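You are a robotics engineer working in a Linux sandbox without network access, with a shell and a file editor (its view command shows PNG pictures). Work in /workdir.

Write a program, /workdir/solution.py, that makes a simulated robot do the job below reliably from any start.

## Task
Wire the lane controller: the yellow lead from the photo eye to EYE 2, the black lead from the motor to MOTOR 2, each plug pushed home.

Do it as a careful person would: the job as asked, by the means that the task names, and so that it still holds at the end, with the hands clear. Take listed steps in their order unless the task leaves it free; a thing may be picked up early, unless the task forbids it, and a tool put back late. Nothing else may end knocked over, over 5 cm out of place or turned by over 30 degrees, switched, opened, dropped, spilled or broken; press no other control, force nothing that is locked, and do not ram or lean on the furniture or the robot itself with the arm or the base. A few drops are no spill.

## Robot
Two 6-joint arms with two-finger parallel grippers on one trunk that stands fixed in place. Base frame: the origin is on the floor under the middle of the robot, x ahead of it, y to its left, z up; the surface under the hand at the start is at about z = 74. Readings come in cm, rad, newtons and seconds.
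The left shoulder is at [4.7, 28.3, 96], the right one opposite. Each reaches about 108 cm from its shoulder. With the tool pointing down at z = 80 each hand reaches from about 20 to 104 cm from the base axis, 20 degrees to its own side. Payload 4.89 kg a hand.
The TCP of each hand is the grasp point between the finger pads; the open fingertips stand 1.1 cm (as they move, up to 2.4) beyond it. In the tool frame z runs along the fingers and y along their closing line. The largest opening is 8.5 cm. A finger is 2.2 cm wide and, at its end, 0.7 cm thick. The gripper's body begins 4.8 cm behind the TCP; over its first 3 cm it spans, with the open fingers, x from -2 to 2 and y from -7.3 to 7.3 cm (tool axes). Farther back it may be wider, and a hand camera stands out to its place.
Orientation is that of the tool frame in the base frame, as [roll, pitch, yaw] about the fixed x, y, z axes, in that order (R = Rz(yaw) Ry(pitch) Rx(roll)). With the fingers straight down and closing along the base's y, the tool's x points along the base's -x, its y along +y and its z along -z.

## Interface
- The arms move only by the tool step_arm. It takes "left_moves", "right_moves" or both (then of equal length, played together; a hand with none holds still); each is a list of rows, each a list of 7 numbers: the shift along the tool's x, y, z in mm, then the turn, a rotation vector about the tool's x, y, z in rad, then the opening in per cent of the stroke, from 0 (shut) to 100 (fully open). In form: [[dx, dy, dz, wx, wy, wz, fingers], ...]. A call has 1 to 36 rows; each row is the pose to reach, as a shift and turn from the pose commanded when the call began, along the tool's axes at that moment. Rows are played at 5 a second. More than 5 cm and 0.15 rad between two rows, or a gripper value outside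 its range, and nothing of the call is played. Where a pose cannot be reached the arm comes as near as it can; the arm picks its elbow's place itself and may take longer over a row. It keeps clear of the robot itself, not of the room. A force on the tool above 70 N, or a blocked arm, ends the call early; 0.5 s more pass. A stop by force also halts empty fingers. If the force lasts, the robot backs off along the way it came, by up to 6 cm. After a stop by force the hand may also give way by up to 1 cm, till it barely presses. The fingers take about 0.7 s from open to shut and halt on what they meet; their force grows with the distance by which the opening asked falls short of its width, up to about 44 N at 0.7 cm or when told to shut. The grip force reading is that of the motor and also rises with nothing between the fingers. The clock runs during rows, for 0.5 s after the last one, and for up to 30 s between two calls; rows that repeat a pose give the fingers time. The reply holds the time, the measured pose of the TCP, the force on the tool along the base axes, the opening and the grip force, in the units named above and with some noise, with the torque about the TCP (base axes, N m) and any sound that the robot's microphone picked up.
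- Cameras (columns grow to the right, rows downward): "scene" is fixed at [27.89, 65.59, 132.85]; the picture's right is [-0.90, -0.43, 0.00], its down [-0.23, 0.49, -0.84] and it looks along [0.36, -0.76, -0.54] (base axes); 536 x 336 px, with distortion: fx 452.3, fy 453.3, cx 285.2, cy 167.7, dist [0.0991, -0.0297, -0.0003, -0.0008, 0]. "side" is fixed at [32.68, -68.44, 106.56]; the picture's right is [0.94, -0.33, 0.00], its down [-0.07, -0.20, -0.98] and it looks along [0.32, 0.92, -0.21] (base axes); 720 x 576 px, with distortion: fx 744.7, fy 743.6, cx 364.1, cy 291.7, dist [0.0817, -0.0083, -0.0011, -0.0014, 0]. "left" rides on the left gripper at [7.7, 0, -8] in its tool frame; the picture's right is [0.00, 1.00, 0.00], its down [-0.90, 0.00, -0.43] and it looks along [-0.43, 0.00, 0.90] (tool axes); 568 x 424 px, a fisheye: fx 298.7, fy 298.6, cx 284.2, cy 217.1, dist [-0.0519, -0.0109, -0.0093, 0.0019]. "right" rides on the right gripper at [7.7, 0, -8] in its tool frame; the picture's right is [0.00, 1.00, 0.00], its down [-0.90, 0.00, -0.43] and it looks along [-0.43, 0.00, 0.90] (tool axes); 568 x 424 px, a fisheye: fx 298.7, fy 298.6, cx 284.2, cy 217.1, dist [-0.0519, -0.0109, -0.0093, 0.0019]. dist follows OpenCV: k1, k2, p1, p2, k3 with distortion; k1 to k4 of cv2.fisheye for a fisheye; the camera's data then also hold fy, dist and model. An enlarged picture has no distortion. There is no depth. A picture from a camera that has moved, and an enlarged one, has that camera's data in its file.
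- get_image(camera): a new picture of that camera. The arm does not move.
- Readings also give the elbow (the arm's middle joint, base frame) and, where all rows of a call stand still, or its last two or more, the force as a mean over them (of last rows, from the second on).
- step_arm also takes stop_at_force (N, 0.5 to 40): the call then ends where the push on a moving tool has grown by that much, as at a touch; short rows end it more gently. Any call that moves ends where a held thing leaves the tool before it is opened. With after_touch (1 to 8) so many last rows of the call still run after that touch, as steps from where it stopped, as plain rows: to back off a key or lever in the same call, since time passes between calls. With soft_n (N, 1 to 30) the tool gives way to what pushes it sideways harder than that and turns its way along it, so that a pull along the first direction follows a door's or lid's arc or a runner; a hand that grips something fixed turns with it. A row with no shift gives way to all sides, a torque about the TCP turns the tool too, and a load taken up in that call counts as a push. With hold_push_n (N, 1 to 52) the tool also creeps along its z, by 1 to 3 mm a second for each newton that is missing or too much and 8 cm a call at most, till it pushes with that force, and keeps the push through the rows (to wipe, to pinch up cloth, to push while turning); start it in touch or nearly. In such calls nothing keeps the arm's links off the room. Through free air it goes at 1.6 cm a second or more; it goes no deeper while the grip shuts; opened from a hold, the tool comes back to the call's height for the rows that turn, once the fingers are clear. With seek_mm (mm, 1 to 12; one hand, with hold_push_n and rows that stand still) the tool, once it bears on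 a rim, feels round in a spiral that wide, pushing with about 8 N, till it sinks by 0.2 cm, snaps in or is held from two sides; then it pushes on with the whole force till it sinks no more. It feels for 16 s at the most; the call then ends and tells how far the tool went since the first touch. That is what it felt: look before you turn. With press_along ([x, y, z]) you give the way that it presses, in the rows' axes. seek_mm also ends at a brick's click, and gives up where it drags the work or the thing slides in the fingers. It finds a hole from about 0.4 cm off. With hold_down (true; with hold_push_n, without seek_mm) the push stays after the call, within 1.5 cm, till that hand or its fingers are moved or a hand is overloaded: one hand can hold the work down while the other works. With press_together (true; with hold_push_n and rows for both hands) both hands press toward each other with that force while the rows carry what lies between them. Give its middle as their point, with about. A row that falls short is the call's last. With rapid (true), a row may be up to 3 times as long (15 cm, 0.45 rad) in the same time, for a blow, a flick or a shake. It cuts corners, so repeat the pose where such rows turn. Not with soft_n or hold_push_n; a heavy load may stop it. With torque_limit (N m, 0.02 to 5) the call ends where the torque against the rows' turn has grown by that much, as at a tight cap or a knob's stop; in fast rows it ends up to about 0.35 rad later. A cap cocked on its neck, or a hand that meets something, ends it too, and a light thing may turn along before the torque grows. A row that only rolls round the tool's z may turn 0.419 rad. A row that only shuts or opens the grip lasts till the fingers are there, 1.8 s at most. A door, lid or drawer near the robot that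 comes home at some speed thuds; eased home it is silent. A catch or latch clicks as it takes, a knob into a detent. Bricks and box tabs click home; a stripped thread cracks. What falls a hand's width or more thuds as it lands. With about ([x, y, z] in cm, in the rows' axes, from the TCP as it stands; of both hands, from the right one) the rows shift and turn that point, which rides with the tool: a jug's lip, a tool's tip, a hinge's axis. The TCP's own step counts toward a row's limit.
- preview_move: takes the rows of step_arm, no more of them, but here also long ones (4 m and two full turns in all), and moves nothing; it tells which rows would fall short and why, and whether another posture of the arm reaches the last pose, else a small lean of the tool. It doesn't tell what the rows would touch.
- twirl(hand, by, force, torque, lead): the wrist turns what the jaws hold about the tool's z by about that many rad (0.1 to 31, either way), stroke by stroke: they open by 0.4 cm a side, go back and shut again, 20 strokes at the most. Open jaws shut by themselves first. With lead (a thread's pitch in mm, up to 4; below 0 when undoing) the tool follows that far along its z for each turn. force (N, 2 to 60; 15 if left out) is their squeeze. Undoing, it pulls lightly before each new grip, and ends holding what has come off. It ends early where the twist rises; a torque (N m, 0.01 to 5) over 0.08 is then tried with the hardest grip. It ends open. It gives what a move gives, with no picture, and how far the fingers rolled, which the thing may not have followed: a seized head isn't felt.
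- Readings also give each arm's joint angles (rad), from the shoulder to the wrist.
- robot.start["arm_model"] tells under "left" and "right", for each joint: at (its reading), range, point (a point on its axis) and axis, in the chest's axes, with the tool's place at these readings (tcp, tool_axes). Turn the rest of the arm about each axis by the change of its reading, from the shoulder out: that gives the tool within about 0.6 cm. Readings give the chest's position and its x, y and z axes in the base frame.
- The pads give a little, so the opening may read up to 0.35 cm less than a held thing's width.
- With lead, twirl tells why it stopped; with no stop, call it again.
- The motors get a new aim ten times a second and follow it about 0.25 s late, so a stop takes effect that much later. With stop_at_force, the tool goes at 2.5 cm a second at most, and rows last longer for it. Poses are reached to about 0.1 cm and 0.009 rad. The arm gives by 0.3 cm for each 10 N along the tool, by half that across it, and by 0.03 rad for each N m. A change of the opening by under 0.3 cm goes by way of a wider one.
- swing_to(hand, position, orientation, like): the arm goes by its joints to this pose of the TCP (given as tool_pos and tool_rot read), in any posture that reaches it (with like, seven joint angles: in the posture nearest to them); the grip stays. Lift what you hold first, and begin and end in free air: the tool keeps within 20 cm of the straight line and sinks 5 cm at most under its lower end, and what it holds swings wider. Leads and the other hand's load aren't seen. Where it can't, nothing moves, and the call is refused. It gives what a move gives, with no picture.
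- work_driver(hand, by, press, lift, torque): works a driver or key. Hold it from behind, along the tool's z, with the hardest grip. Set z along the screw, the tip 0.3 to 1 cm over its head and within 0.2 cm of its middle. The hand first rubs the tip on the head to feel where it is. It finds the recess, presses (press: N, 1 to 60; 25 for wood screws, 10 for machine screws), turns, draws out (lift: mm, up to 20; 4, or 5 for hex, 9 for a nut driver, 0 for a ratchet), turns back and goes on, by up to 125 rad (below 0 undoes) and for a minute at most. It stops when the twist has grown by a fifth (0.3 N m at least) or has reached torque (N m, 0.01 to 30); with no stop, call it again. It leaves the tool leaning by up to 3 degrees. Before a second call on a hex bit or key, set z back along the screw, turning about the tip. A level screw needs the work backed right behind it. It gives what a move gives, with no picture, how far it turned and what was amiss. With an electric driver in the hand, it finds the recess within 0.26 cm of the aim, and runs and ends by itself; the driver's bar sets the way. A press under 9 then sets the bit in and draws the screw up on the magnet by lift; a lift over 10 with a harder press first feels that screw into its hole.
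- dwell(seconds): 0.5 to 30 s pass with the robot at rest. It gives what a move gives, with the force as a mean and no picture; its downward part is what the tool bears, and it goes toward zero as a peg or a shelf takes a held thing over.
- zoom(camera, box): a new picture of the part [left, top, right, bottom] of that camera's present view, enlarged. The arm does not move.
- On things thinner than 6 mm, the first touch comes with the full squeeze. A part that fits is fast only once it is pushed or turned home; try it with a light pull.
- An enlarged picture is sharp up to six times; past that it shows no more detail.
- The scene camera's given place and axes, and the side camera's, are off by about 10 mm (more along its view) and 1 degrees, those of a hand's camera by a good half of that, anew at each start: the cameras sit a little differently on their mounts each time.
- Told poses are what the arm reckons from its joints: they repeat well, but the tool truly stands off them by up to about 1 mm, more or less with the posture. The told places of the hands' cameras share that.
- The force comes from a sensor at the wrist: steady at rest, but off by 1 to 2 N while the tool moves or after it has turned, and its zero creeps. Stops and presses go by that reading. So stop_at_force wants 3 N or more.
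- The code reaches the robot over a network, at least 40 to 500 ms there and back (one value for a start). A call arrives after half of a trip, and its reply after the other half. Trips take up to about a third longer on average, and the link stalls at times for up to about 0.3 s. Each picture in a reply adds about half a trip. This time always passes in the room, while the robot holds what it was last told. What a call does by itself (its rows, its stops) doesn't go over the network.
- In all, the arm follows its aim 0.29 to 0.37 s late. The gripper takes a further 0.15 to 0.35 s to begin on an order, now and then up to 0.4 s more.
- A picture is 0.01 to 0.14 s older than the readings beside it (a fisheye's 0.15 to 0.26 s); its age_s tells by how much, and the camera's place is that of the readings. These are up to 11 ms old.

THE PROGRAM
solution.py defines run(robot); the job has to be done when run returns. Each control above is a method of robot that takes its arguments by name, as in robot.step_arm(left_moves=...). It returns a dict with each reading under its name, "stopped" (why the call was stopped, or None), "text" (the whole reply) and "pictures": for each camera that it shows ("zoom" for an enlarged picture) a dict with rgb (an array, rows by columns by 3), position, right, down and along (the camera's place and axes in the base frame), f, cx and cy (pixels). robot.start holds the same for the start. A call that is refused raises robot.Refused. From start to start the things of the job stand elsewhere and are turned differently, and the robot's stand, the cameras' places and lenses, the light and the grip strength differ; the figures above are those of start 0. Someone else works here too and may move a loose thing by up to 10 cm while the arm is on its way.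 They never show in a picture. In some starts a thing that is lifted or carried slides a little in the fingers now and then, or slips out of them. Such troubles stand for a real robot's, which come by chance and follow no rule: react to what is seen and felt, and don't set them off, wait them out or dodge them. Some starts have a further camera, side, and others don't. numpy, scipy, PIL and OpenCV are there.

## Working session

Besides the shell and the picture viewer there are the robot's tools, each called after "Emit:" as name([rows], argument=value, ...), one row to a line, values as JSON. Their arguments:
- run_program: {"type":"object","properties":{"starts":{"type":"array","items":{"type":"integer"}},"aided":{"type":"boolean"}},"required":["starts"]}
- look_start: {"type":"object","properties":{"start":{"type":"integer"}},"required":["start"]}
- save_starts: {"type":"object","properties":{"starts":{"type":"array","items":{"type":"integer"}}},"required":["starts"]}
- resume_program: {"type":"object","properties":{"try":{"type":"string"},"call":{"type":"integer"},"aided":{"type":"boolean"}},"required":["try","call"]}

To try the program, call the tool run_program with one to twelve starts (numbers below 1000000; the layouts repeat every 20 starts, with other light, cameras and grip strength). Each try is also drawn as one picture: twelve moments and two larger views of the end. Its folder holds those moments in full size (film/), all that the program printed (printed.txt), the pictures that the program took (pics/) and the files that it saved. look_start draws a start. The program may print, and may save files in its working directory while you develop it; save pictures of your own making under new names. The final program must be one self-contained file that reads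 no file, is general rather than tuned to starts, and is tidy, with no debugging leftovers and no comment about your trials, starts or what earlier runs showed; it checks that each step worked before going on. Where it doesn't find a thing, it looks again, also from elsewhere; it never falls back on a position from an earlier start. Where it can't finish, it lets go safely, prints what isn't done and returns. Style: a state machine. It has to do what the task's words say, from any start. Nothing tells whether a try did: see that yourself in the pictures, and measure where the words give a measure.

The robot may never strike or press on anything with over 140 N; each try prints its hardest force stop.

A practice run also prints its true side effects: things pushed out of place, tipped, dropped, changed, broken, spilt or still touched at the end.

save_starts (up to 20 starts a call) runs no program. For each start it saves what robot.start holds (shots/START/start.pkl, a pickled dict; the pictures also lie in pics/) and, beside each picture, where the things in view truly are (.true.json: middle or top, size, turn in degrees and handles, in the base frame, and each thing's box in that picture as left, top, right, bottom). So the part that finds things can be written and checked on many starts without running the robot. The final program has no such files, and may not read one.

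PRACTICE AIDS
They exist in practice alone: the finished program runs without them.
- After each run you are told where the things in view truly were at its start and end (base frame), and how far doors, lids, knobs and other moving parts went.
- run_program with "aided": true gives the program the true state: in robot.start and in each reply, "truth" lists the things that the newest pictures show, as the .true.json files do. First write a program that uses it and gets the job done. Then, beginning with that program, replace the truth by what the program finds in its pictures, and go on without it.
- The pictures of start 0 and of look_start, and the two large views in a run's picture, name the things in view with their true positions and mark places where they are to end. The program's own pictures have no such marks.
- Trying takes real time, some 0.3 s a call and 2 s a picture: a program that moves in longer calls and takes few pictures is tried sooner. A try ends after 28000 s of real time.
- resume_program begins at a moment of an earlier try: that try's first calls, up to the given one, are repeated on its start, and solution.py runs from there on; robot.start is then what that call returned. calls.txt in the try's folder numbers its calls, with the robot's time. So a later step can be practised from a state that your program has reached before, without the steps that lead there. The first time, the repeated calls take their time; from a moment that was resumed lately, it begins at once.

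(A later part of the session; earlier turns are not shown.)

View /workdir/view/m_left_0.png

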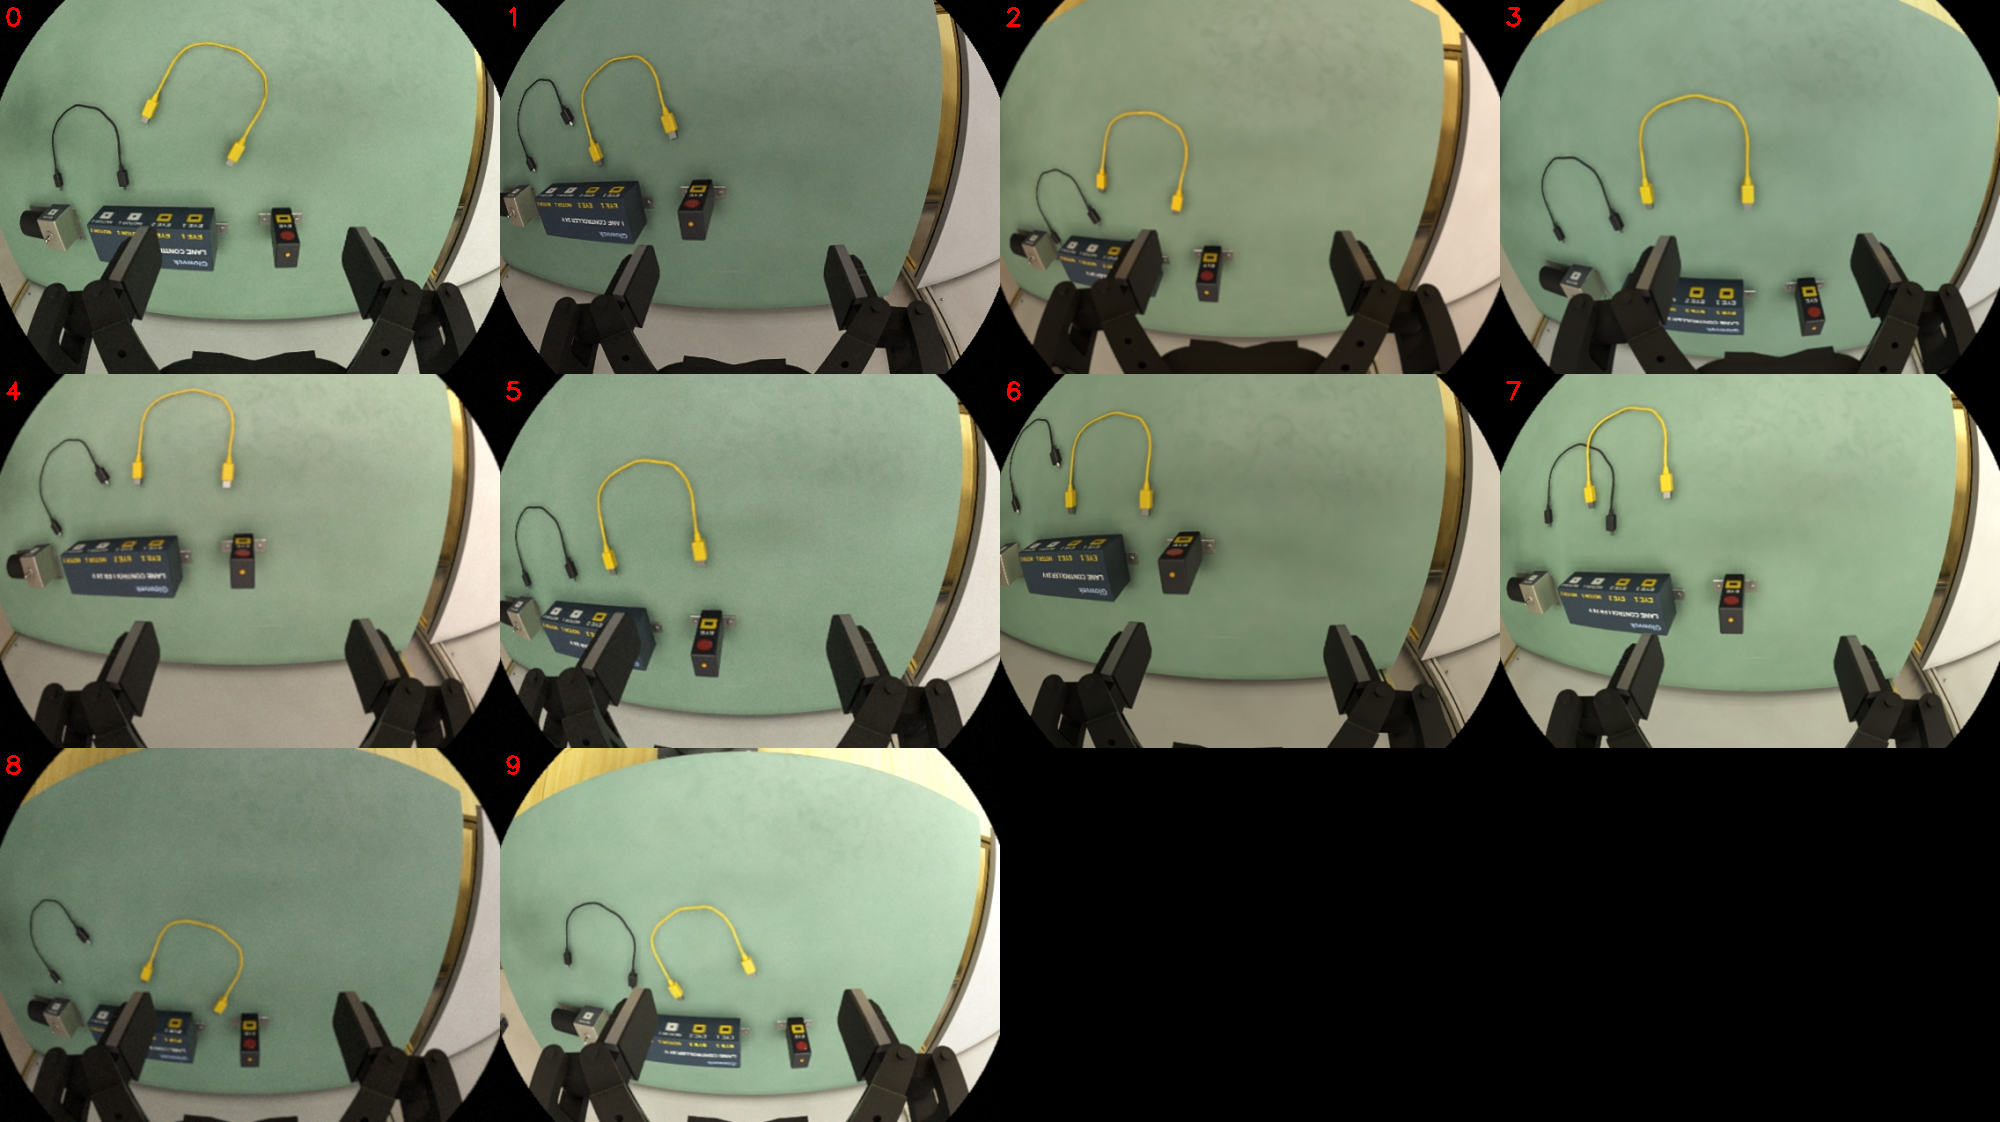

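View /workdir/view/m_right_10.png

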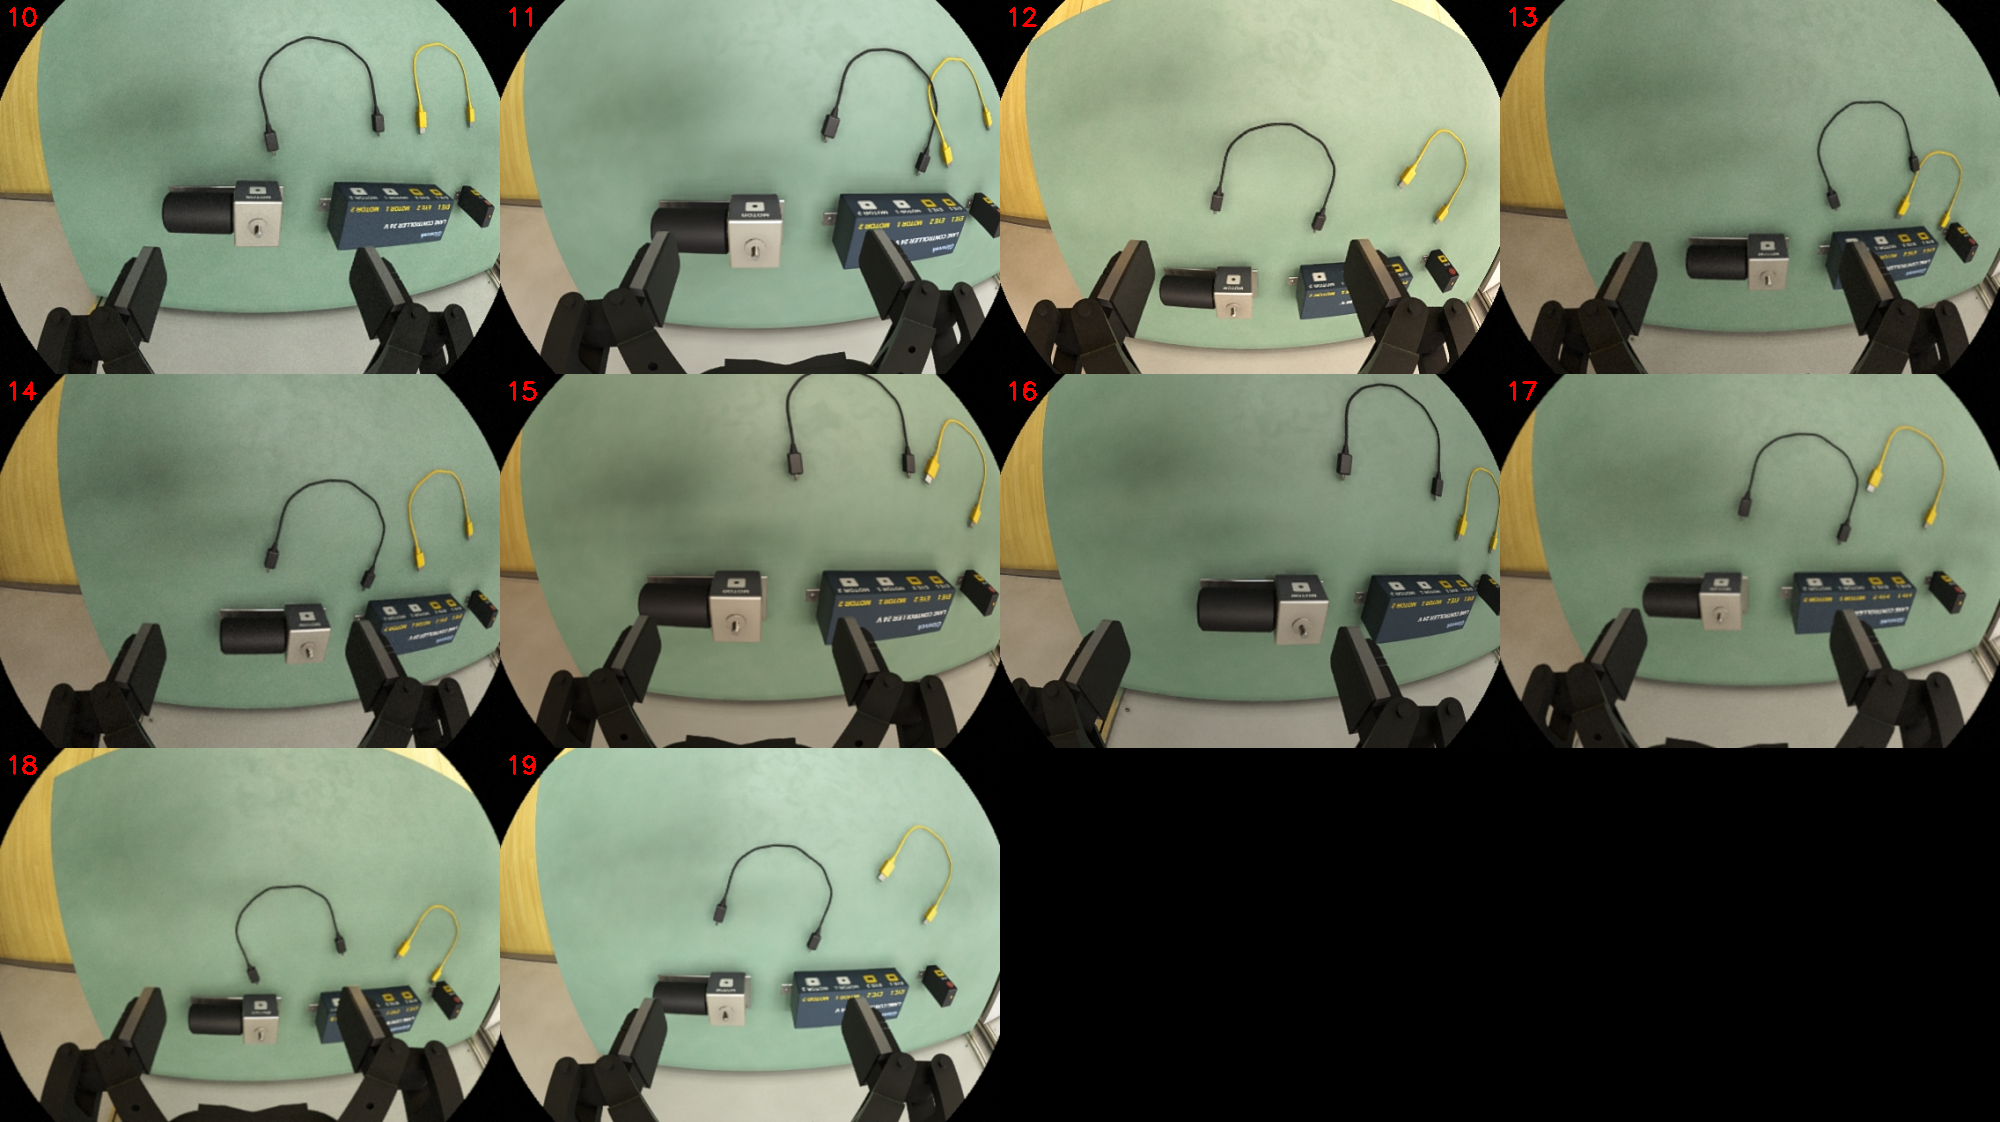

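View /workdir/view/m_scene_0.png

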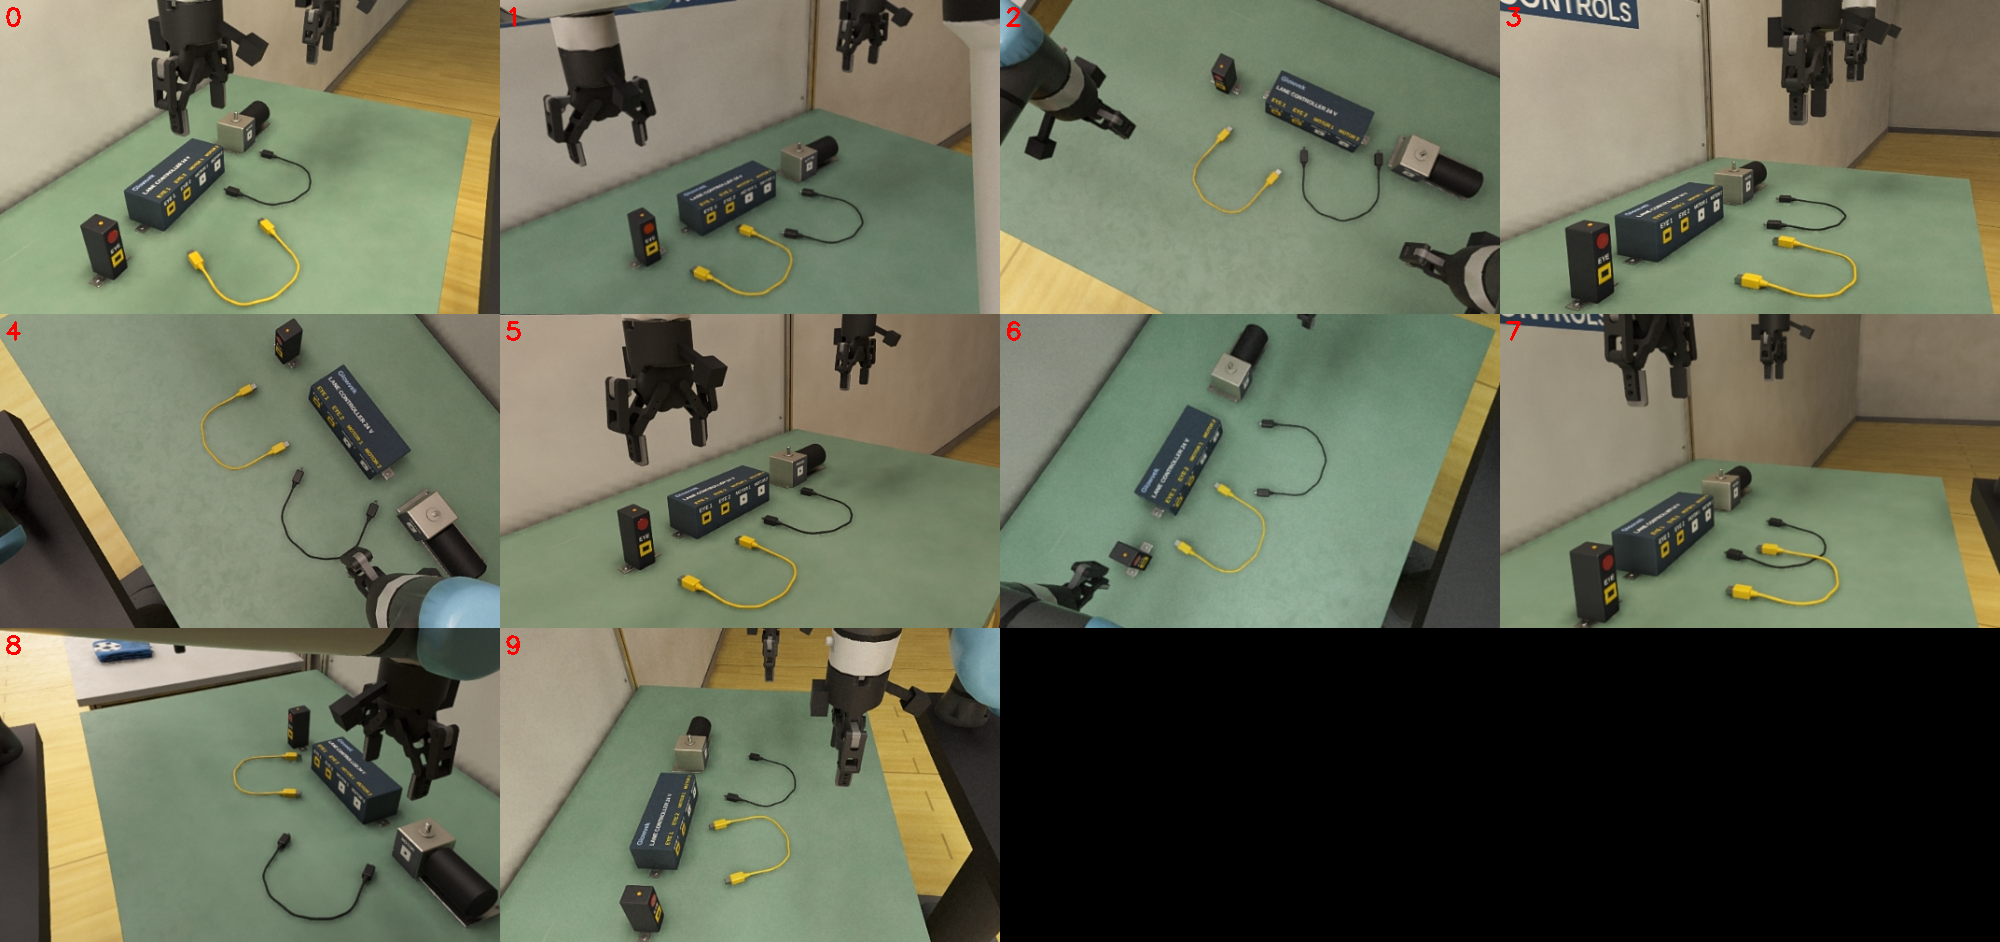

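```bash
cd /workdir; cat > solution.py <<'E'
import numpy as np, pickle
from scipy.spatial.transform import Rotation as Rot
def Rof(rpy): return Rot.from_euler('xyz',rpy).as_matrix()
def down(yaw,tilt):
    return Rot.from_euler('z',yaw).as_matrix()@Rot.from_euler('y',-tilt).as_matrix()@np.diag([-1.,1,-1])
class A:
    def __init__(s,robot):
        s.r=robot; s.last=robot.start
        s.p={h:np.array(robot.start[h+'_tool_pos']) for h in('left','right')}
        s.R={h:Rof(robot.start[h+'_tool_rot']) for h in('left','right')}
    def go(s,h,p,R,g=100,**k):
        p=np.array(p,float)
        d=s.R[h].T@(p-s.p[h])*10; w=Rot.from_matrix(s.R[h].T@R).as_rotvec()
        n=int(max(1,np.ceil(np.linalg.norm(d)/25),np.ceil(np.linalg.norm(w)/0.1)))
        rows=[[*(d*i/n),*(w*i/n),g] for i in range(1,n+1)]
        rows=[[float(x) for x in r] for r in rows+rows[-1:]]
        r=s.r.step_arm(**{h+'_moves':rows},**k)
        s.p[h]=p; s.R[h]=R; s.last=r
        print(r['text'],list(r['pictures']),flush=True)
        return r
def run(robot):
    print(robot.start.get('truth'))
    print([m for m in dir(robot) if not m.startswith('_')])
    a=A(robot); out=[]
    a.go('left',[66,21,84],down(0,np.radians(20)))
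    r=robot.get_image(camera='left'); out.append(r); print(r['text'],r.get('truth'))
    r=robot.zoom(camera='left',box=[214,160,354,300]); out.append(r); print(r['text'],{k:v for k,v in r['pictures']['zoom'].items() if k!='rgb'},r['pictures']['zoom']['rgb'].shape)
    a.go('left',[66,5,84],down(0,np.radians(20)))
    r=robot.get_image(camera='left'); out.append(r)
    r=robot.zoom(camera='left',box=[184,140,384,300]); out.append(r); print(r['text'],{k:v for k,v in r['pictures']['zoom'].items() if k!='rgb'},r['pictures']['zoom']['rgb'].shape)
    a.go('left',[60,30,100],down(0,0))
    a.go('right',[68,-16,84],down(0,np.radians(20)))
    r=robot.get_image(camera='right'); out.append(r)
    r=robot.zoom(camera='right',box=[214,160,354,300]); out.append(r)
    r=robot.zoom(camera='side',box=[420,380,500,460]); out.append(r)
    r=robot.zoom(camera='side',box=[320,360,400,440]); out.append(r)
    pickle.dump(out,open('out.pkl','wb'))
E
```

```text
(no output)
```

Emit:
run_program(starts=[0], aided=true)

```text
start 0: the program ran to its end; ended at 14 s after 12 calls; force stops 0; side effects: none; picture: runs/002_start0/film.png
truly, at the start (base frame, cm): yellow lead middle [50.9, 19.0, 74.3]; yellow plug middle [63.5, 21.1, 74.8], turned -119.0 degrees; yellow plug middle [55.6, 7.1, 74.8], turned -119.0 degrees; black lead middle [57.8, -9.1, 74.3]; black plug middle [67.7, -18.1, 74.8], turned -90.0 degrees; black plug middle [67.7, -0.1, 74.8], turned -90.0 degrees
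truly, at the end (base frame, cm): yellow lead middle [50.9, 19.0, 74.3]; yellow plug middle [63.5, 21.1, 74.8], turned -119.0 degrees; yellow plug middle [55.6, 7.1, 74.8], turned -119.0 degrees; black lead middle [57.8, -9.1, 74.3]; black plug middle [67.7, -18.1, 74.8], turned -90.0 degrees; black plug middle [67.7, -0.1, 74.8], turned -90.0 degrees
_force: [-0.5, -0.1, -0.5]
left_torque: [0.0, -0.07, 0.01]
left_width: 8.51
left_gripper_force: 0.2
left_joint angles: [0.41, 0.613, 0.0, 1.726, 2.663, 1.709, 0.389]
left_elbow: [28.1, 31.59, 130.79]
right_tool_pos: [54.23, -14.25, 105.1]
right_tool_rot: [-3.141, 0.0, 3.141]
right_contact_force: [-0.3, 0.0, 0.4]
right_torque: [0.0, -0.05, 0.0]
right_width: 8.51
right_gripper_force: 0.0
right_joint angles: [0.279, 0.138, 0.0, 1.66, 1.798, 1.571, 0.279]
right_elbow: [11.4, -39.71, 138.09]
left joints allow a turn about the tool's z of: [3.316, -2.618]
chest position: [0.01, -0.02, 95.99]
chest axes: [[1.0, -0.0001, 0.0], [0.0001, 1.0, -0.0001], [0.0, 0.0001, 1.0]] []
2.63 times; it has an f, cx and cy of its own {'position': array([56.15,  4.94, 88.99]), 'right': array([-8.e-04,  1.e+00, -2.e-03]), 'down': array([0.6989, 0.002 , 0.7152]), 'along': array([ 0.7152, -0.0008, -0.6989]), 'f': 784.8, 'cx': 284.4, 'cy': 275.2, 'age_s': 0.184} (568, 568, 3)
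time: 9.6
left_tool_pos: [60.01, 30.03, 99.96]
left_tool_rot: [-3.14, 0.0, 3.142]
left_contact_force: [-0.2, -0.2, -0.9]
left_torque: [0.04, -0.04, 0.0]
left_width: 8.51
left_gripper_force: 0.0
left_joint angles: [-0.028, 0.164, 0.0, 1.766, 1.93, 1.569, -0.028]
left_elbow: [12.89, 41.5, 137.9]
right_tool_pos: [54.25, -14.23, 105.09]
right_tool_rot: [-3.141, 0.0, 3.141]
right_contact_force: [0.5, 0.2, 0.1]
right_torque: [-0.02, 0.07, 0.02]
right_width: 8.51
right_gripper_force: 0.3
right_joint angles: [0.279, 0.138, 0.0, 1.66, 1.798, 1.571, 0.279]
right_elbow: [11.4, -39.71, 138.09]
left joints allow a turn about the tool's z of: [2.967, -2.967]
chest position: [0.02, -0.02, 95.99]
chest axes: [[1.0, 0.0001, -0.0001], [-0.0001, 1.0, 0.0], [0.0001, 0.0, 1.0]] []
time: 12.8
left_tool_pos: [59.98, 30.02, 99.99]
left_tool_rot: [-3.141, 0.0, 3.142]
left_contact_force: [0.0, 0.8, 0.5]
left_torque: [-0.12, 0.01, 0.02]
left_width: 8.51
left_gripper_force: 0.1
left_joint angles: [-0.026, 0.164, 0.0, 1.766, 1.93, 1.571, -0.026]
left_elbow: [12.89, 41.5, 137.9]
right_tool_pos: [67.99, -16.01, 83.95]
right_tool_rot: [3.141, 0.351, 3.14]
right_contact_force: [-0.3, -0.4, -0.4]
right_torque: [0.03, -0.06, 0.04]
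right_width: 8.51
right_gripper_force: 0.1
right_joint angles: [0.225, 0.55, 0.0, 1.848, 2.74, 1.648, 0.213]
right_elbow: [27.48, -36.39, 132.21]
right joints allow a turn about the tool's z of: [2.793, -3.142]
chest position: [0.01, -0.02, 95.99]
chest axes: [[1.0, 0.0, 0.0001], [0.0, 1.0, 0.0], [-0.0001, 0.0, 1.0]] []
```

```bash
cd /workdir; ls -R runs/002_start0; head -c 3500 runs/002_start0/printed.txt; cat runs/002_start0/calls.txt; grep -n "times" runs/002_start0/printed.txt
```

```text
runs/002_start0:
calls.txt
film
film.png
out.pkl
pics
printed.txt
solution.py

runs/002_start0/film:
00_0s.png
01_0s.png
02_6s.png
03_6s.png
04_6s.png
05_6s.png
06_13s.png
07_13s.png
08_13s.png
09_13s.png
10_14s.png
11_14s.png

runs/002_start0/pics:
000_left.json
000_left.png
000_right.json
000_right.png
000_scene.json
000_scene.png
000_side.json
000_side.png
002_left.json
002_left.png
003_zoom.json
003_zoom.png
006_left.json
006_left.png
007_zoom.json
007_zoom.png
011_right.json
011_right.png
012_zoom.json
012_zoom.png
013_zoom.json
013_zoom.png
014_zoom.json
014_zoom.png
[{'name': 'yellow lead', 'centre': [50.9, 19.0, 74.3], 'corners': [[45.9, 14.0, 74.2], [53.4, 8.4, 74.8], [61.3, 22.3, 74.8], [51.4, 25.6, 74.2]], 'top_z': 74.8}, {'name': 'yellow plug', 'centre': [63.5, 21.1, 74.8], 'size': [1.8, 1.6, 5.5], 'yaw': -119.0, 'tilt': 90, 'foot_top_z': [74.0, 75.6]}, {'name': 'yellow plug', 'centre': [55.6, 7.1, 74.8], 'size': [1.8, 1.6, 5.5], 'yaw': -119.0, 'tilt': 90, 'foot_top_z': [74.0, 75.6]}, {'name': 'black lead', 'centre': [57.8, -9.1, 74.3], 'corners': [[55.3, -2.9, 74.2], [55.5, -15.7, 74.2], [65.3, -18.1, 74.8], [65.3, -0.1, 74.8]], 'top_z': 74.8}, {'name': 'black plug', 'centre': [67.7, -18.1, 74.8], 'size': [1.8, 1.6, 5.2], 'yaw': -90.0, 'tilt': 90, 'foot_top_z': [74.0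, 75.6]}, {'name': 'black plug', 'centre': [67.7, -0.1, 74.8], 'size': [1.8, 1.6, 5.2], 'yaw': -90.0, 'tilt': 90, 'foot_top_z': [74.0, 75.6]}]
['Refused', 'start']
time: 2.9
left_tool_pos: [66.0, 21.01, 84.05]
left_tool_rot: [-3.14, 0.353, -3.14]
left_contact_force: [-0.3, -0.1, 0.1]
left_torque: [-0.01, -0.03, 0.01]
left_width: 8.51
left_gripper_force: 0.1
left_joint angles: [0.143, 0.485, 0.0, 1.969, 2.801, 1.62, 0.136]
left_elbow: [25.5, 38.49, 133.59]
right_tool_pos: [54.24, -14.24, 105.09]
right_tool_rot: [-3.141, 0.0, 3.141]
right_contact_force: [0.2, 0.4, 0.5]
right_torque: [-0.05, 0.03, 0.01]
right_width: 8.51
right_gripper_force: 0.0
right_joint angles: [0.279, 0.138, 0.0, 1.66, 1.798, 1.571, 0.279]
right_elbow: [11.4, -39.71, 138.09]
left joints allow a turn about the tool's z of: [3.142, -2.793]
chest position: [0.01, -0.02, 95.99]
chest axes: [[1.0, 0.0, 0.0], [0.0, 1.0, 0.0], [0.0, 0.0, 1.0]] []
taken [{'name': 'yellow lead', 'centre': [50.9, 19.0, 74.3], 'corners': [[45.9, 14.0, 74.2], [53.4, 8.4, 74.8], [61.3, 22.3, 74.8], [51.4, 25.6, 74.2]], 'top_z': 74.8}, {'name': 'yellow plug', 'centre': [63.5, 21.1, 74.8], 'size': [1.8, 1.6, 5.5], 'yaw': -119.0, 'tilt': 90, 'foot_top_z': [74.0, 75.6]}, {'name': 'yellow plug', 'centre': [55.6, 7.1, 74.8], 'size': [1.8, 1.6, 5.5], 'yaw': -119.0, 'tilt': 90, 'foot_top_z': [74.0, 75.6]}, {'name': 'black lead', 'centre': [57.8, -9.1, 74.3], 'corners': [[55.3, -2.9, 74.2], [55.5, -15.7, 74.2], [65.3, -18.1, 74.8], [65.3, -0.1, 74.8]], 'top_z': 74.8}, {'name': 'black plug', 'centre': [67.7, -18.1, 74.8], 'size': [1.8, 1.6, 5.2], 'yaw': -90.0, 'tilt': 90, 'foot_top_z': [74.0, 75.6]}, {'name': 'black plug', 'centre': [67.7, -0.1, 74.8], 'size': [1.8, 1.6, 5.2], 'yaw': -90.0, 'tilt': 90, 'foot_top_z': [74.0, 75.6]}]
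3.85 times; it has an f, cx and cy of its own {'position': array([56.12, 20.96, 88.99]), 'right': array([-9.e-04,  1.e+00, -2.e-03]), 'down': array([0.6986, 0.0021, 0.7155]), 'along': array([ 7.155e-01, -7.000e-04, -6.986e-01]), 'f': 1149.1, 'cx': 284.6, 'cy': 229.5, 'age_s': 0.186} (568, 568, 3)
time: 5.7
left_tool_pos: [66.0, 4.95, 84.04]
left_tool_rot: [-3.14, 0.353, -3.14]
left_contact_force: [-0.5, -0.1, -0.5]
left_torque: [0.0, -0.07, 0.01]
left_width: 8.51
left_gripper_force: 0.2
left_joint angles: [0.41, 0.613, 0.0, 1.726, 2.663, 1.709, 0.389]
left_elbow: [28.1, 31.59, 130.79]
right_tool_pos: [54.23, -14.25, 105.1]
right_tool_rot: [-3.141, 0.0, 3.141]
right_contact_force: [-0.3, 0.0, 0.4]
right_torque: [0.0, -0.05, 0.0]
right_width: 8.51
right_gripper_force: 0.0
right_joint angles: [0.279, 0.138, 0.0, 1.66, 1.798, 1.571, 0.279]
right_elbow: [11.4, -39.71, 138.09]
left joints allow a turn about the tool's z of: [3.316, -2.618]
chest position: [0.01, -0.02, 95.99]
ches1 2.9 s step_arm
2 3.1 s get_image
3 3.3 s zoom
4 5.7 s step_arm
5 5.8 s get_image
6 6.0 s zoom
7 9.6 s step_arm
8 12.8 s step_arm
9 12.9 s get_image
10 13.1 s zoom
11 13.3 s zoom
12 13.5 s zoom
24:3.85 times; it has an f, cx and cy of its own {'position': array([56.12, 20.96, 88.99]), 'right': array([-9.e-04,  1.e+00, -2.e-03]), 'down': array([0.6986, 0.0021, 0.7155]), 'along': array([ 7.155e-01, -7.000e-04, -6.986e-01]), 'f': 1149.1, 'cx': 284.6, 'cy': 229.5, 'age_s': 0.186} (568, 568, 3)
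45:2.63 times; it has an f, cx and cy of its own {'position': array([56.15,  4.94, 88.99]), 'right': array([-8.e-04,  1.e+00, -2.e-03]), 'down': array([0.6989, 0.002 , 0.7152]), 'along': array([ 0.7152, -0.0008, -0.6989]), 'f': 784.8, 'cx': 284.4, 'cy': 275.2, 'age_s': 0.184} (568, 568, 3)
```

```bash
cd /workdir; cat > mont.py <<'E'
import sys,cv2,numpy as np
def mont(files,out,cols=3,w=568,h=None,label=True):
    ims=[cv2.imread(f) if isinstance(f,str) else f for f in files]
    ims=[cv2.resize(i,(w,int(i.shape[0]*w/i.shape[1])),interpolation=cv2.INTER_AREA if i.shape[1]>w else cv2.INTER_CUBIC) for i in ims]
    if label:
        for f,i in zip(files,ims):
            if isinstance(f,str): cv2.putText(i,'/'.join(f.split('/')[-3::2])[:-4],(4,14),0,0.45,(0,0,255),1)
    rows=[]
    for k in range(0,len(ims),cols):
        r=ims[k:k+cols]; H=max(i.shape[0] for i in r)
        r=[np.pad(i,((0,H-i.shape[0]),(0,0),(0,0))) for i in r]+[np.zeros((H,w,3),np.uint8)]*(cols-len(r))
        rows.append(np.hstack(r))
    cv2.imwrite(out,np.vstack(rows))
if __name__=='__main__':
    mont(sys.argv[4:],sys.argv[1],int(sys.argv[2]),int(sys.argv[3]))
E
P=runs/002_start0/pics; python3 mont.py view/a.png 3 568 $P/002_left.png $P/006_left.png $P/011_right.png $P/003_zoom.png $P/007_zoom.png $P/012_zoom.png $P/013_zoom.png $P/014_zoom.png
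```

```text
(no output)
```

View /workdir/view/a.png

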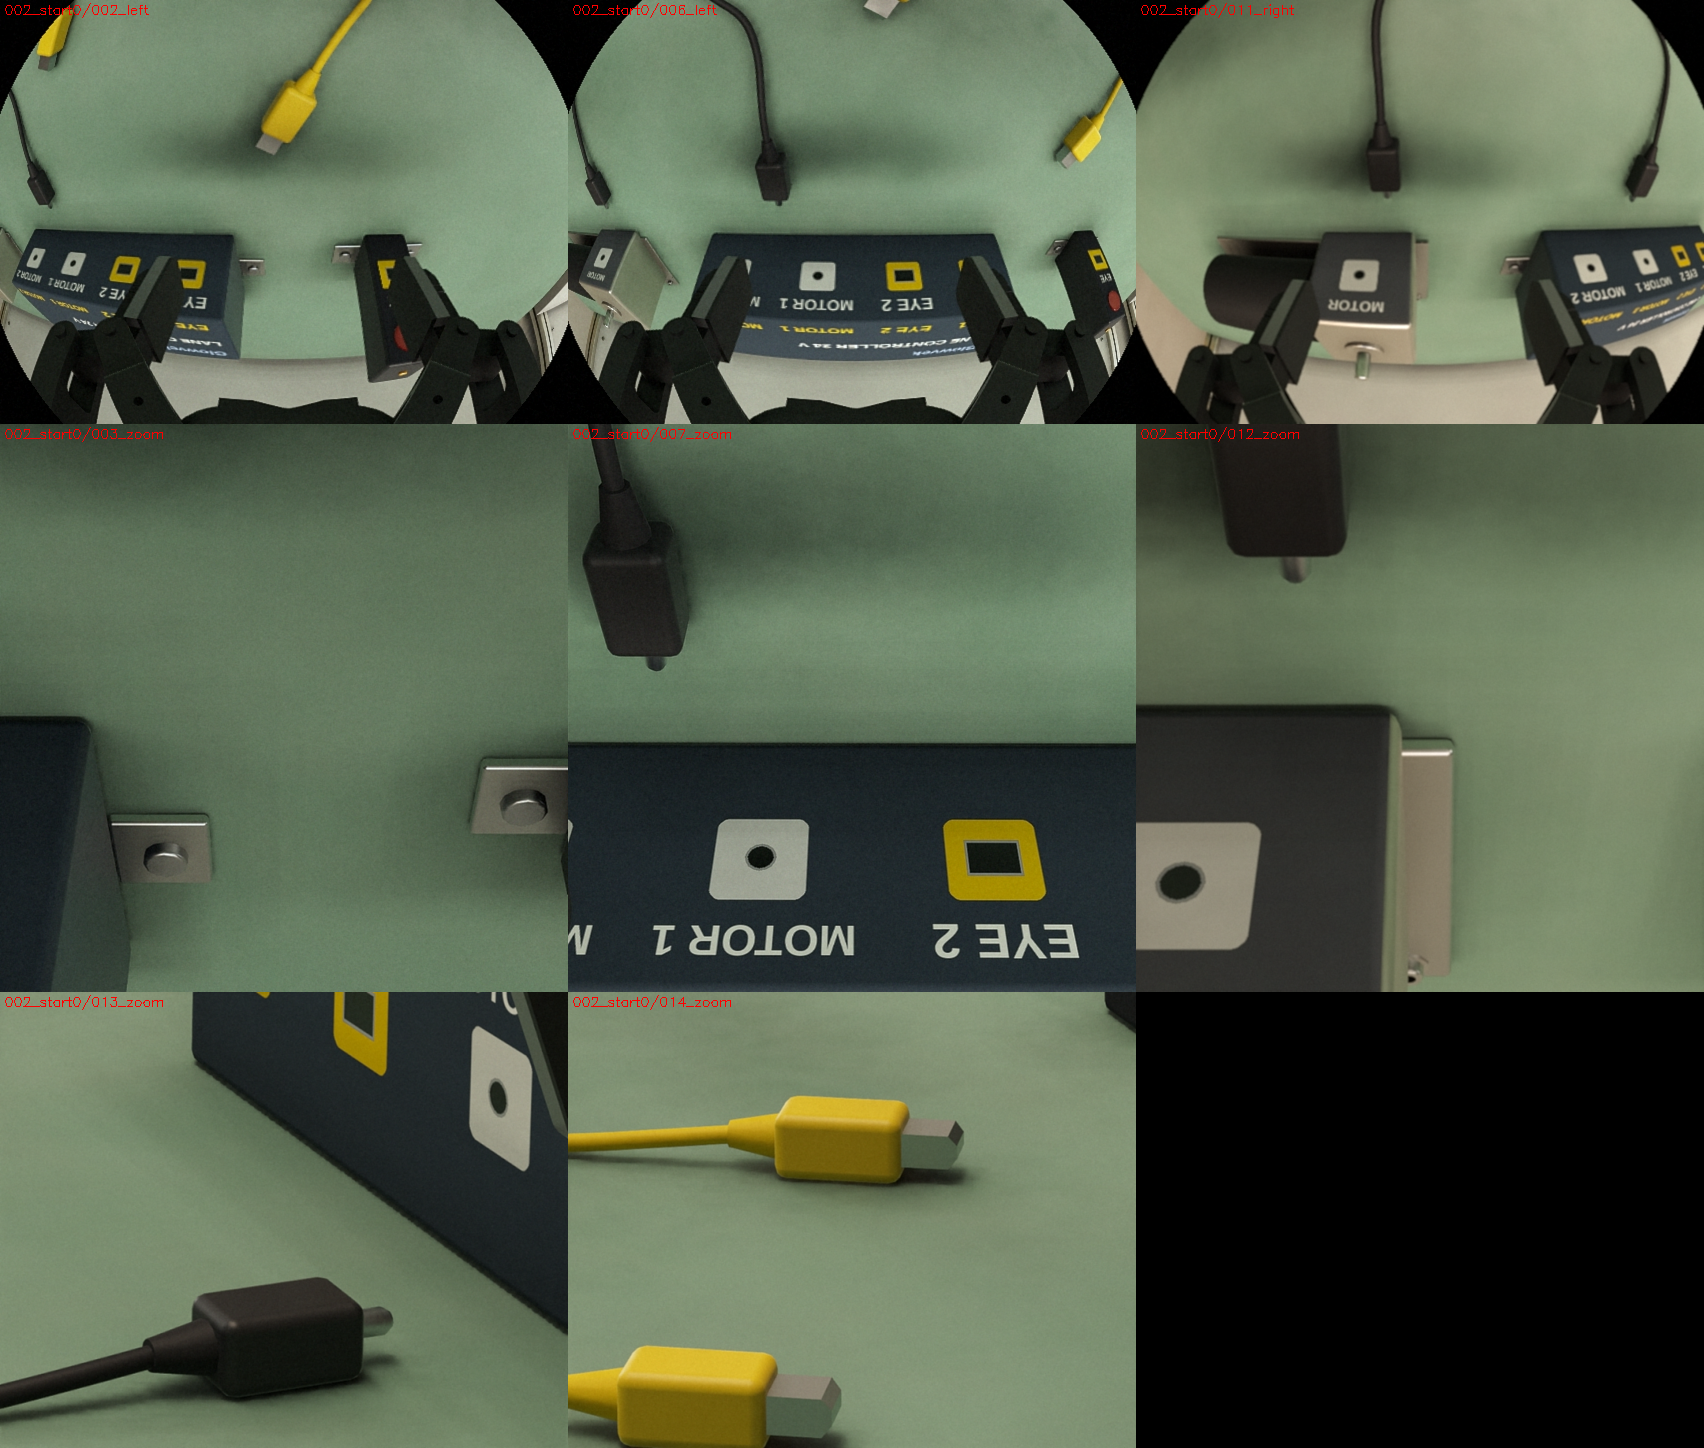

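```bash
cd /workdir; cat > lib0.py <<'E'
import numpy as np, pickle, cv2
from scipy.spatial.transform import Rotation as Rot
def Rof(rpy): return Rot.from_euler('xyz',rpy).as_matrix()
def down(yaw,tilt,roll=0):
    return Rot.from_euler('z',yaw,degrees=True).as_matrix()@Rot.from_euler('x',roll,degrees=True).as_matrix()@Rot.from_euler('y',-tilt,degrees=True).as_matrix()@np.diag([-1.,1,-1])
def camR(p): return np.array([p['right'],p['down'],p['along']]).T
def proj(p,X,R=None,c=None):
    R=camR(p) if R is None else R; c=p['position'] if c is None else c
    q=(np.atleast_2d(X)-c)@R
    x=q[:,:2]/q[:,2:]
    if p.get('model')=='fisheye':
        r=np.linalg.norm(q[:,:2],axis=1); t=np.arctan2(r,q[:,2]); k=p['dist']
        x=q[:,:2]/r[:,None]*(t*(1+k[0]*t**2+k[1]*t**4+k[2]*t**6+k[3]*t**8))[:,None]
    elif p.get('model')=='radial':
        k=p['dist']; r2=(x**2).sum(1,keepdims=True); x=x*(1+k[0]*r2+k[1]*r2**2)
    return x*[p['f'],p.get('fy',p['f'])]+[p['cx'],p['cy']]
def ray(p,uv):
    x=(np.atleast_2d(uv)-[p['cx'],p['cy']])/[p['f'],p.get('fy',p['f'])]
    if p.get('model')=='fisheye':
        x=cv2.fisheye.undistortPoints(x[None].astype(float),np.eye(3),np.array(p['dist']))[0]
    d=np.c_[x,np.ones(len(x))]@camR(p).T
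    return d/np.linalg.norm(d,axis=1,keepdims=True)
def tri(obs):
    A=np.zeros((3,3));b=np.zeros(3)
    for p,uv in obs:
        d=ray(p,uv)[0];M=np.eye(3)-np.outer(d,d);A+=M;b+=M@p['position']
    return np.linalg.solve(A,b)
class A:
    def __init__(s,robot):
        s.r=robot; s.last=robot.start; s.log=[]
        s.p={h:np.array(robot.start[h+'_tool_pos']) for h in('left','right')}
        s.R={h:Rof(robot.start[h+'_tool_rot']) for h in('left','right')}
        s.g={h:100 for h in s.p}
    def show(s,h,r,tag=''):
        extra=[l for l in r['text'].split('\n') if not l.startswith(('left','right','chest','time'))]
        print(tag,'t',r['time'],r[h+'_tool_pos'],r[h+'_tool_rot'],'F',r[h+'_contact_force'],'T',r[h+'_torque'],'w',r[h+'_width'],r[h+'_gripper_force'],r['stopped'],extra,flush=True)
    def go(s,h,p,R=None,g=None,step=25,tag='',hold=1,**k):
        p=np.array(p,float); R=s.R[h] if R is None else R; g=s.g[h] if g is None else g
        d=s.R[h].T@(p-s.p[h])*10; w=Rot.from_matrix(s.R[h].T@R).as_rotvec()
        n=int(max(1,np.ceil(np.linalg.norm(d)/step),np.ceil(np.linalg.norm(w)/0.1)))
        rows=[[*(d*i/n),*(w*i/n),g] for i in range(1,n+1)]
        rows=[[float(x) for x in r] for r in rows+rows[-1:]*hold]
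        r=s.r.step_arm(**{h+'_moves':rows},**k)
        s.p[h]=p; s.R[h]=R; s.last=r; s.g[h]=g
        s.show(h,r,tag)
        return r
    def pic(s,cam,tag=''):
        p=s.r.get_image(camera=cam)['pictures'][cam]; s.log.append((tag,cam,p,{k:v for k,v in s.last.items() if k!='pictures'})); return p
    def zoom(s,cam,p,X,half,tag=''):
        u,v=proj(p,X)[0]; H,W=p['rgb'].shape[:2]
        u=np.clip(u,half,W-half); v=np.clip(v,half,H-half)
        z=s.r.zoom(camera=cam,box=[int(u-half),int(v-half),int(u+half),int(v+half)])['pictures']['zoom']
        s.log.append((tag,cam,z,{k:v for k,v in s.last.items() if k!='pictures'})); return z
    def save(s): pickle.dump(s.log,open('log.pkl','wb'))
E
python3 -c "
from lib0 import *
o=pickle.load(open('runs/002_start0/out.pkl','rb'))
a=o[0]['pictures']['left'];b=o[2]['pictures']['left'];c=o[4]['pictures']['right']
print('eye2',tri([(a,[125,270]),(b,[904-568,276])]))
print('m1',tri([(a,[73,263]),(b,[818-568,275])]))
print('eye',tri([(a,[395,275]),(b,[1098-568,259])]))
print('motor',tri([(c,[1359-1136,274]),(b,[603-568,257])]))
print('m2',tri([(c,[1590-1136,268]),(a,[36,258])]))
"
```

```text
eye2 [73.54706683  8.5345339  77.74299354]
m1 [73.41573157  2.55571787 77.71761726]
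eye [73.53699031 29.03856587 77.76463339]
motor [ 73.70864189 -19.89471614  78.03607647]
m2 [73.74722392 -3.67968487 78.09735917]
```

```bash
cd /workdir; cat > solution.py <<'E'
import sys; sys.path.insert(0,'/workdir')
from lib0 import *
S={'eye':[73.5,29.0,77.7],'eye2':[73.5,8.5,77.7],'m1':[73.5,2.5,77.7],'m2':[73.5,-3.5,77.7],'motor':[73.6,-19.9,77.8]}
def view(a,h,T,yaw,tilt,dist,names):
    R=down(yaw,tilt); al=R@np.array([-0.43,0,0.90]); c=np.array(T)-al*dist
    p=c-R@np.array([7.7,0,-8])
    a.go(h,p,R)
    im=a.pic(h,'full')
    for n in names: a.zoom(h,im,S[n],47,n)
def run(robot):
    a=A(robot)
    for yaw,tilt,dist in [(0,0,24),(30,15,21),(-30,15,21),(0,30,18),(0,20,22)]:
        view(a,'left',S['eye2'],yaw,tilt,dist,['eye2','m1'])
    a.go('left',[60,29,92])
    for yaw,tilt,dist in [(25,20,22),(-25,20,22)]:
        view(a,'left',S['eye'],yaw,tilt,dist,['eye'])
    a.go('left',[58,32,100],down(0,0))
    for yaw,tilt,dist in [(0,0,24),(30,15,21),(-30,15,21),(0,30,18)]:
        view(a,'right',S['m2'],yaw,tilt,dist,['m2','m1'])
    for yaw,tilt,dist in [(25,20,22),(-25,20,22)]:
        view(a,'right',S['motor'],yaw,tilt,dist,['motor'])
    a.save()
E
```

```text
(no output)
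```

Emit:
run_program(starts=[0])

```text
start 0: the program ran to its end; ended at 44 s after 50 calls; force stops 0; side effects: none; picture: runs/003_start0/film.png
truly, at the start (base frame, cm): yellow lead middle [50.9, 19.0, 74.3]; yellow plug middle [63.5, 21.1, 74.8], turned -119.0 degrees; yellow plug middle [55.6, 7.1, 74.8], turned -119.0 degrees; black lead middle [57.8, -9.1, 74.3]; black plug middle [67.7, -18.1, 74.8], turned -90.0 degrees; black plug middle [67.7, -0.1, 74.8], turned -90.0 degrees
truly, at the end (base frame, cm): yellow lead middle [50.9, 19.0, 74.3]; yellow plug middle [63.5, 21.1, 74.8], turned -119.0 degrees; yellow plug middle [55.6, 7.1, 74.8], turned -119.0 degrees; black lead middle [57.8, -9.1, 74.3]; black plug middle [67.7, -18.1, 74.8], turned -90.0 degrees; black plug middle [67.7, -0.1, 74.8], turned -90.0 degrees
 t 3.1 [70.88, 8.52, 91.27] [-3.142, 0.0, 3.141] F [-0.3, 0.0, 0.4] T [0.01, -0.06, 0.01] w 8.51 0.1 None []
 t 5.9 [70.0, 6.42, 87.94] [-3.138, 0.26, -2.62] F [-0.1, -0.8, -1.3] T [0.08, -0.02, 0.0] w 8.51 0.2 None []
 t 9.7 [69.99, 10.59, 87.91] [-3.14, 0.258, 2.618] F [-1.4, 0.2, 0.1] T [0.01, -0.18, 0.05] w 8.51 0.0 None []
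 t 12.4 [69.42, 8.49, 84.74] [-3.136, 0.527, -3.136] F [-0.9, -0.4, -0.8] T [0.03, -0.13, 0.04] w 8.51 0.1 None []
 t 14.4 [67.81, 8.48, 88.22] [-3.14, 0.349, -3.138] F [-0.7, 0.0, 0.0] T [-0.03, -0.06, 0.0] w 8.51 0.0 None []
 t 17.7 [60.03, 28.97, 92.06] [-3.14, 0.351, -3.14] F [-0.6, -0.6, -1.0] T [0.08, -0.13, 0.03] w 8.51 0.0 None []
 t 19.6 [68.39, 26.57, 88.17] [3.138, 0.351, -2.707] F [-0.2, -1.0, -1.6] T [0.11, -0.07, 0.03] w 8.51 0.1 None []
 t 22.8 [68.36, 31.4, 88.2] [-3.138, 0.354, 2.709] F [-1.3, 0.4, 0.0] T [-0.03, -0.17, 0.04] w 8.51 0.0 None []
 t 25.5 [57.98, 32.0, 100.04] [3.14, 0.004, -3.14] F [-0.1, 0.3, -0.3] T [-0.06, -0.02, 0.01] w 8.51 0.1 None []
 t 28.4 [70.87, -3.5, 91.26] [-3.14, -0.002, 3.141] F [0.0, 0.1, 0.0] T [-0.02, 0.02, -0.01] w 8.51 0.2 None []
 t 31.2 [69.93, -5.59, 87.91] [3.14, 0.265, -2.62] F [0.3, 1.4, 1.0] T [-0.26, 0.07, -0.08] w 8.51 0.0 None []
 t 35.0 [69.92, -1.43, 87.87] [3.138, 0.262, 2.62] F [-1.2, -1.4, -1.4] T [0.16, -0.23, 0.12] w 8.51 0.1 None []
 t 37.7 [69.36, -3.51, 84.78] [3.14, 0.524, 3.141] F [-0.1, -0.5, -0.2] T [0.02, -0.05, 0.05] w 8.51 0.0 None []
 t 40.9 [68.43, -22.3, 88.32] [-3.14, 0.354, -2.705] F [0.4, 0.7, 0.3] T [-0.15, 0.06, -0.08] w 8.51 0.1 None []
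 t 44.0 [68.35, -17.46, 88.3] [3.14, 0.349, 2.703] F [-0.9, -0.8, -1.6] T [0.08, -0.2, 0.1] w 8.51 0.0 None []
```

```bash
cd /workdir; python3 -c "
from lib0 import *
from mont import mont
L=pickle.load(open('runs/003_start0/log.pkl','rb'))
ims=[p['rgb'][...,::-1].copy() for t,c,p,r in L if t!='full']
for t,c,p,r in L:
    if t!='full': print(t,c,p['f'],p['cx'],p['cy'],p['rgb'].shape)
mont(ims,'view/a.png',6,300)
"
```

```text
eye2 left 1768.3 285.1 296.7 (568, 568, 3)
m1 left 1636.5 711.7 296.5 (568, 568, 3)
eye2 left 1768.3 272.6 302.5 (568, 568, 3)
m1 left 1578.8 723.0 502.5 (568, 568, 3)
eye2 left 1768.3 297.5 296.7 (568, 568, 3)
m1 left 1623.3 683.1 122.8 (568, 568, 3)
eye2 left 1768.3 279.3 302.9 (568, 568, 3)
m1 left 1548.4 820.5 302.0 (568, 568, 3)
eye2 left 1768.3 285.1 296.7 (568, 568, 3)
m1 left 1614.7 742.4 296.7 (568, 568, 3)
eye left 1768.3 279.3 302.9 (568, 568, 3)
eye left 1768.3 285.1 302.9 (568, 568, 3)
m2 right 1768.3 291.3 290.8 (568, 568, 3)
m1 right 1638.8 -142.0 290.4 (568, 568, 3)
m2 right 1771.0 278.8 290.5 (568, 568, 3)
m1 right 1627.7 -108.1 116.5 (568, 568, 3)
m2 right 1768.3 297.5 290.8 (568, 568, 3)
m1 right 1578.8 -158.3 491.0 (568, 568, 3)
m2 right 1768.3 291.3 290.8 (568, 568, 3)
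m1 right 1546.4 -255.5 290.0 (568, 568, 3)
motor right 1768.3 278.8 296.7 (568, 568, 3)
motor right 1768.3 297.1 284.2 (568, 568, 3)
```

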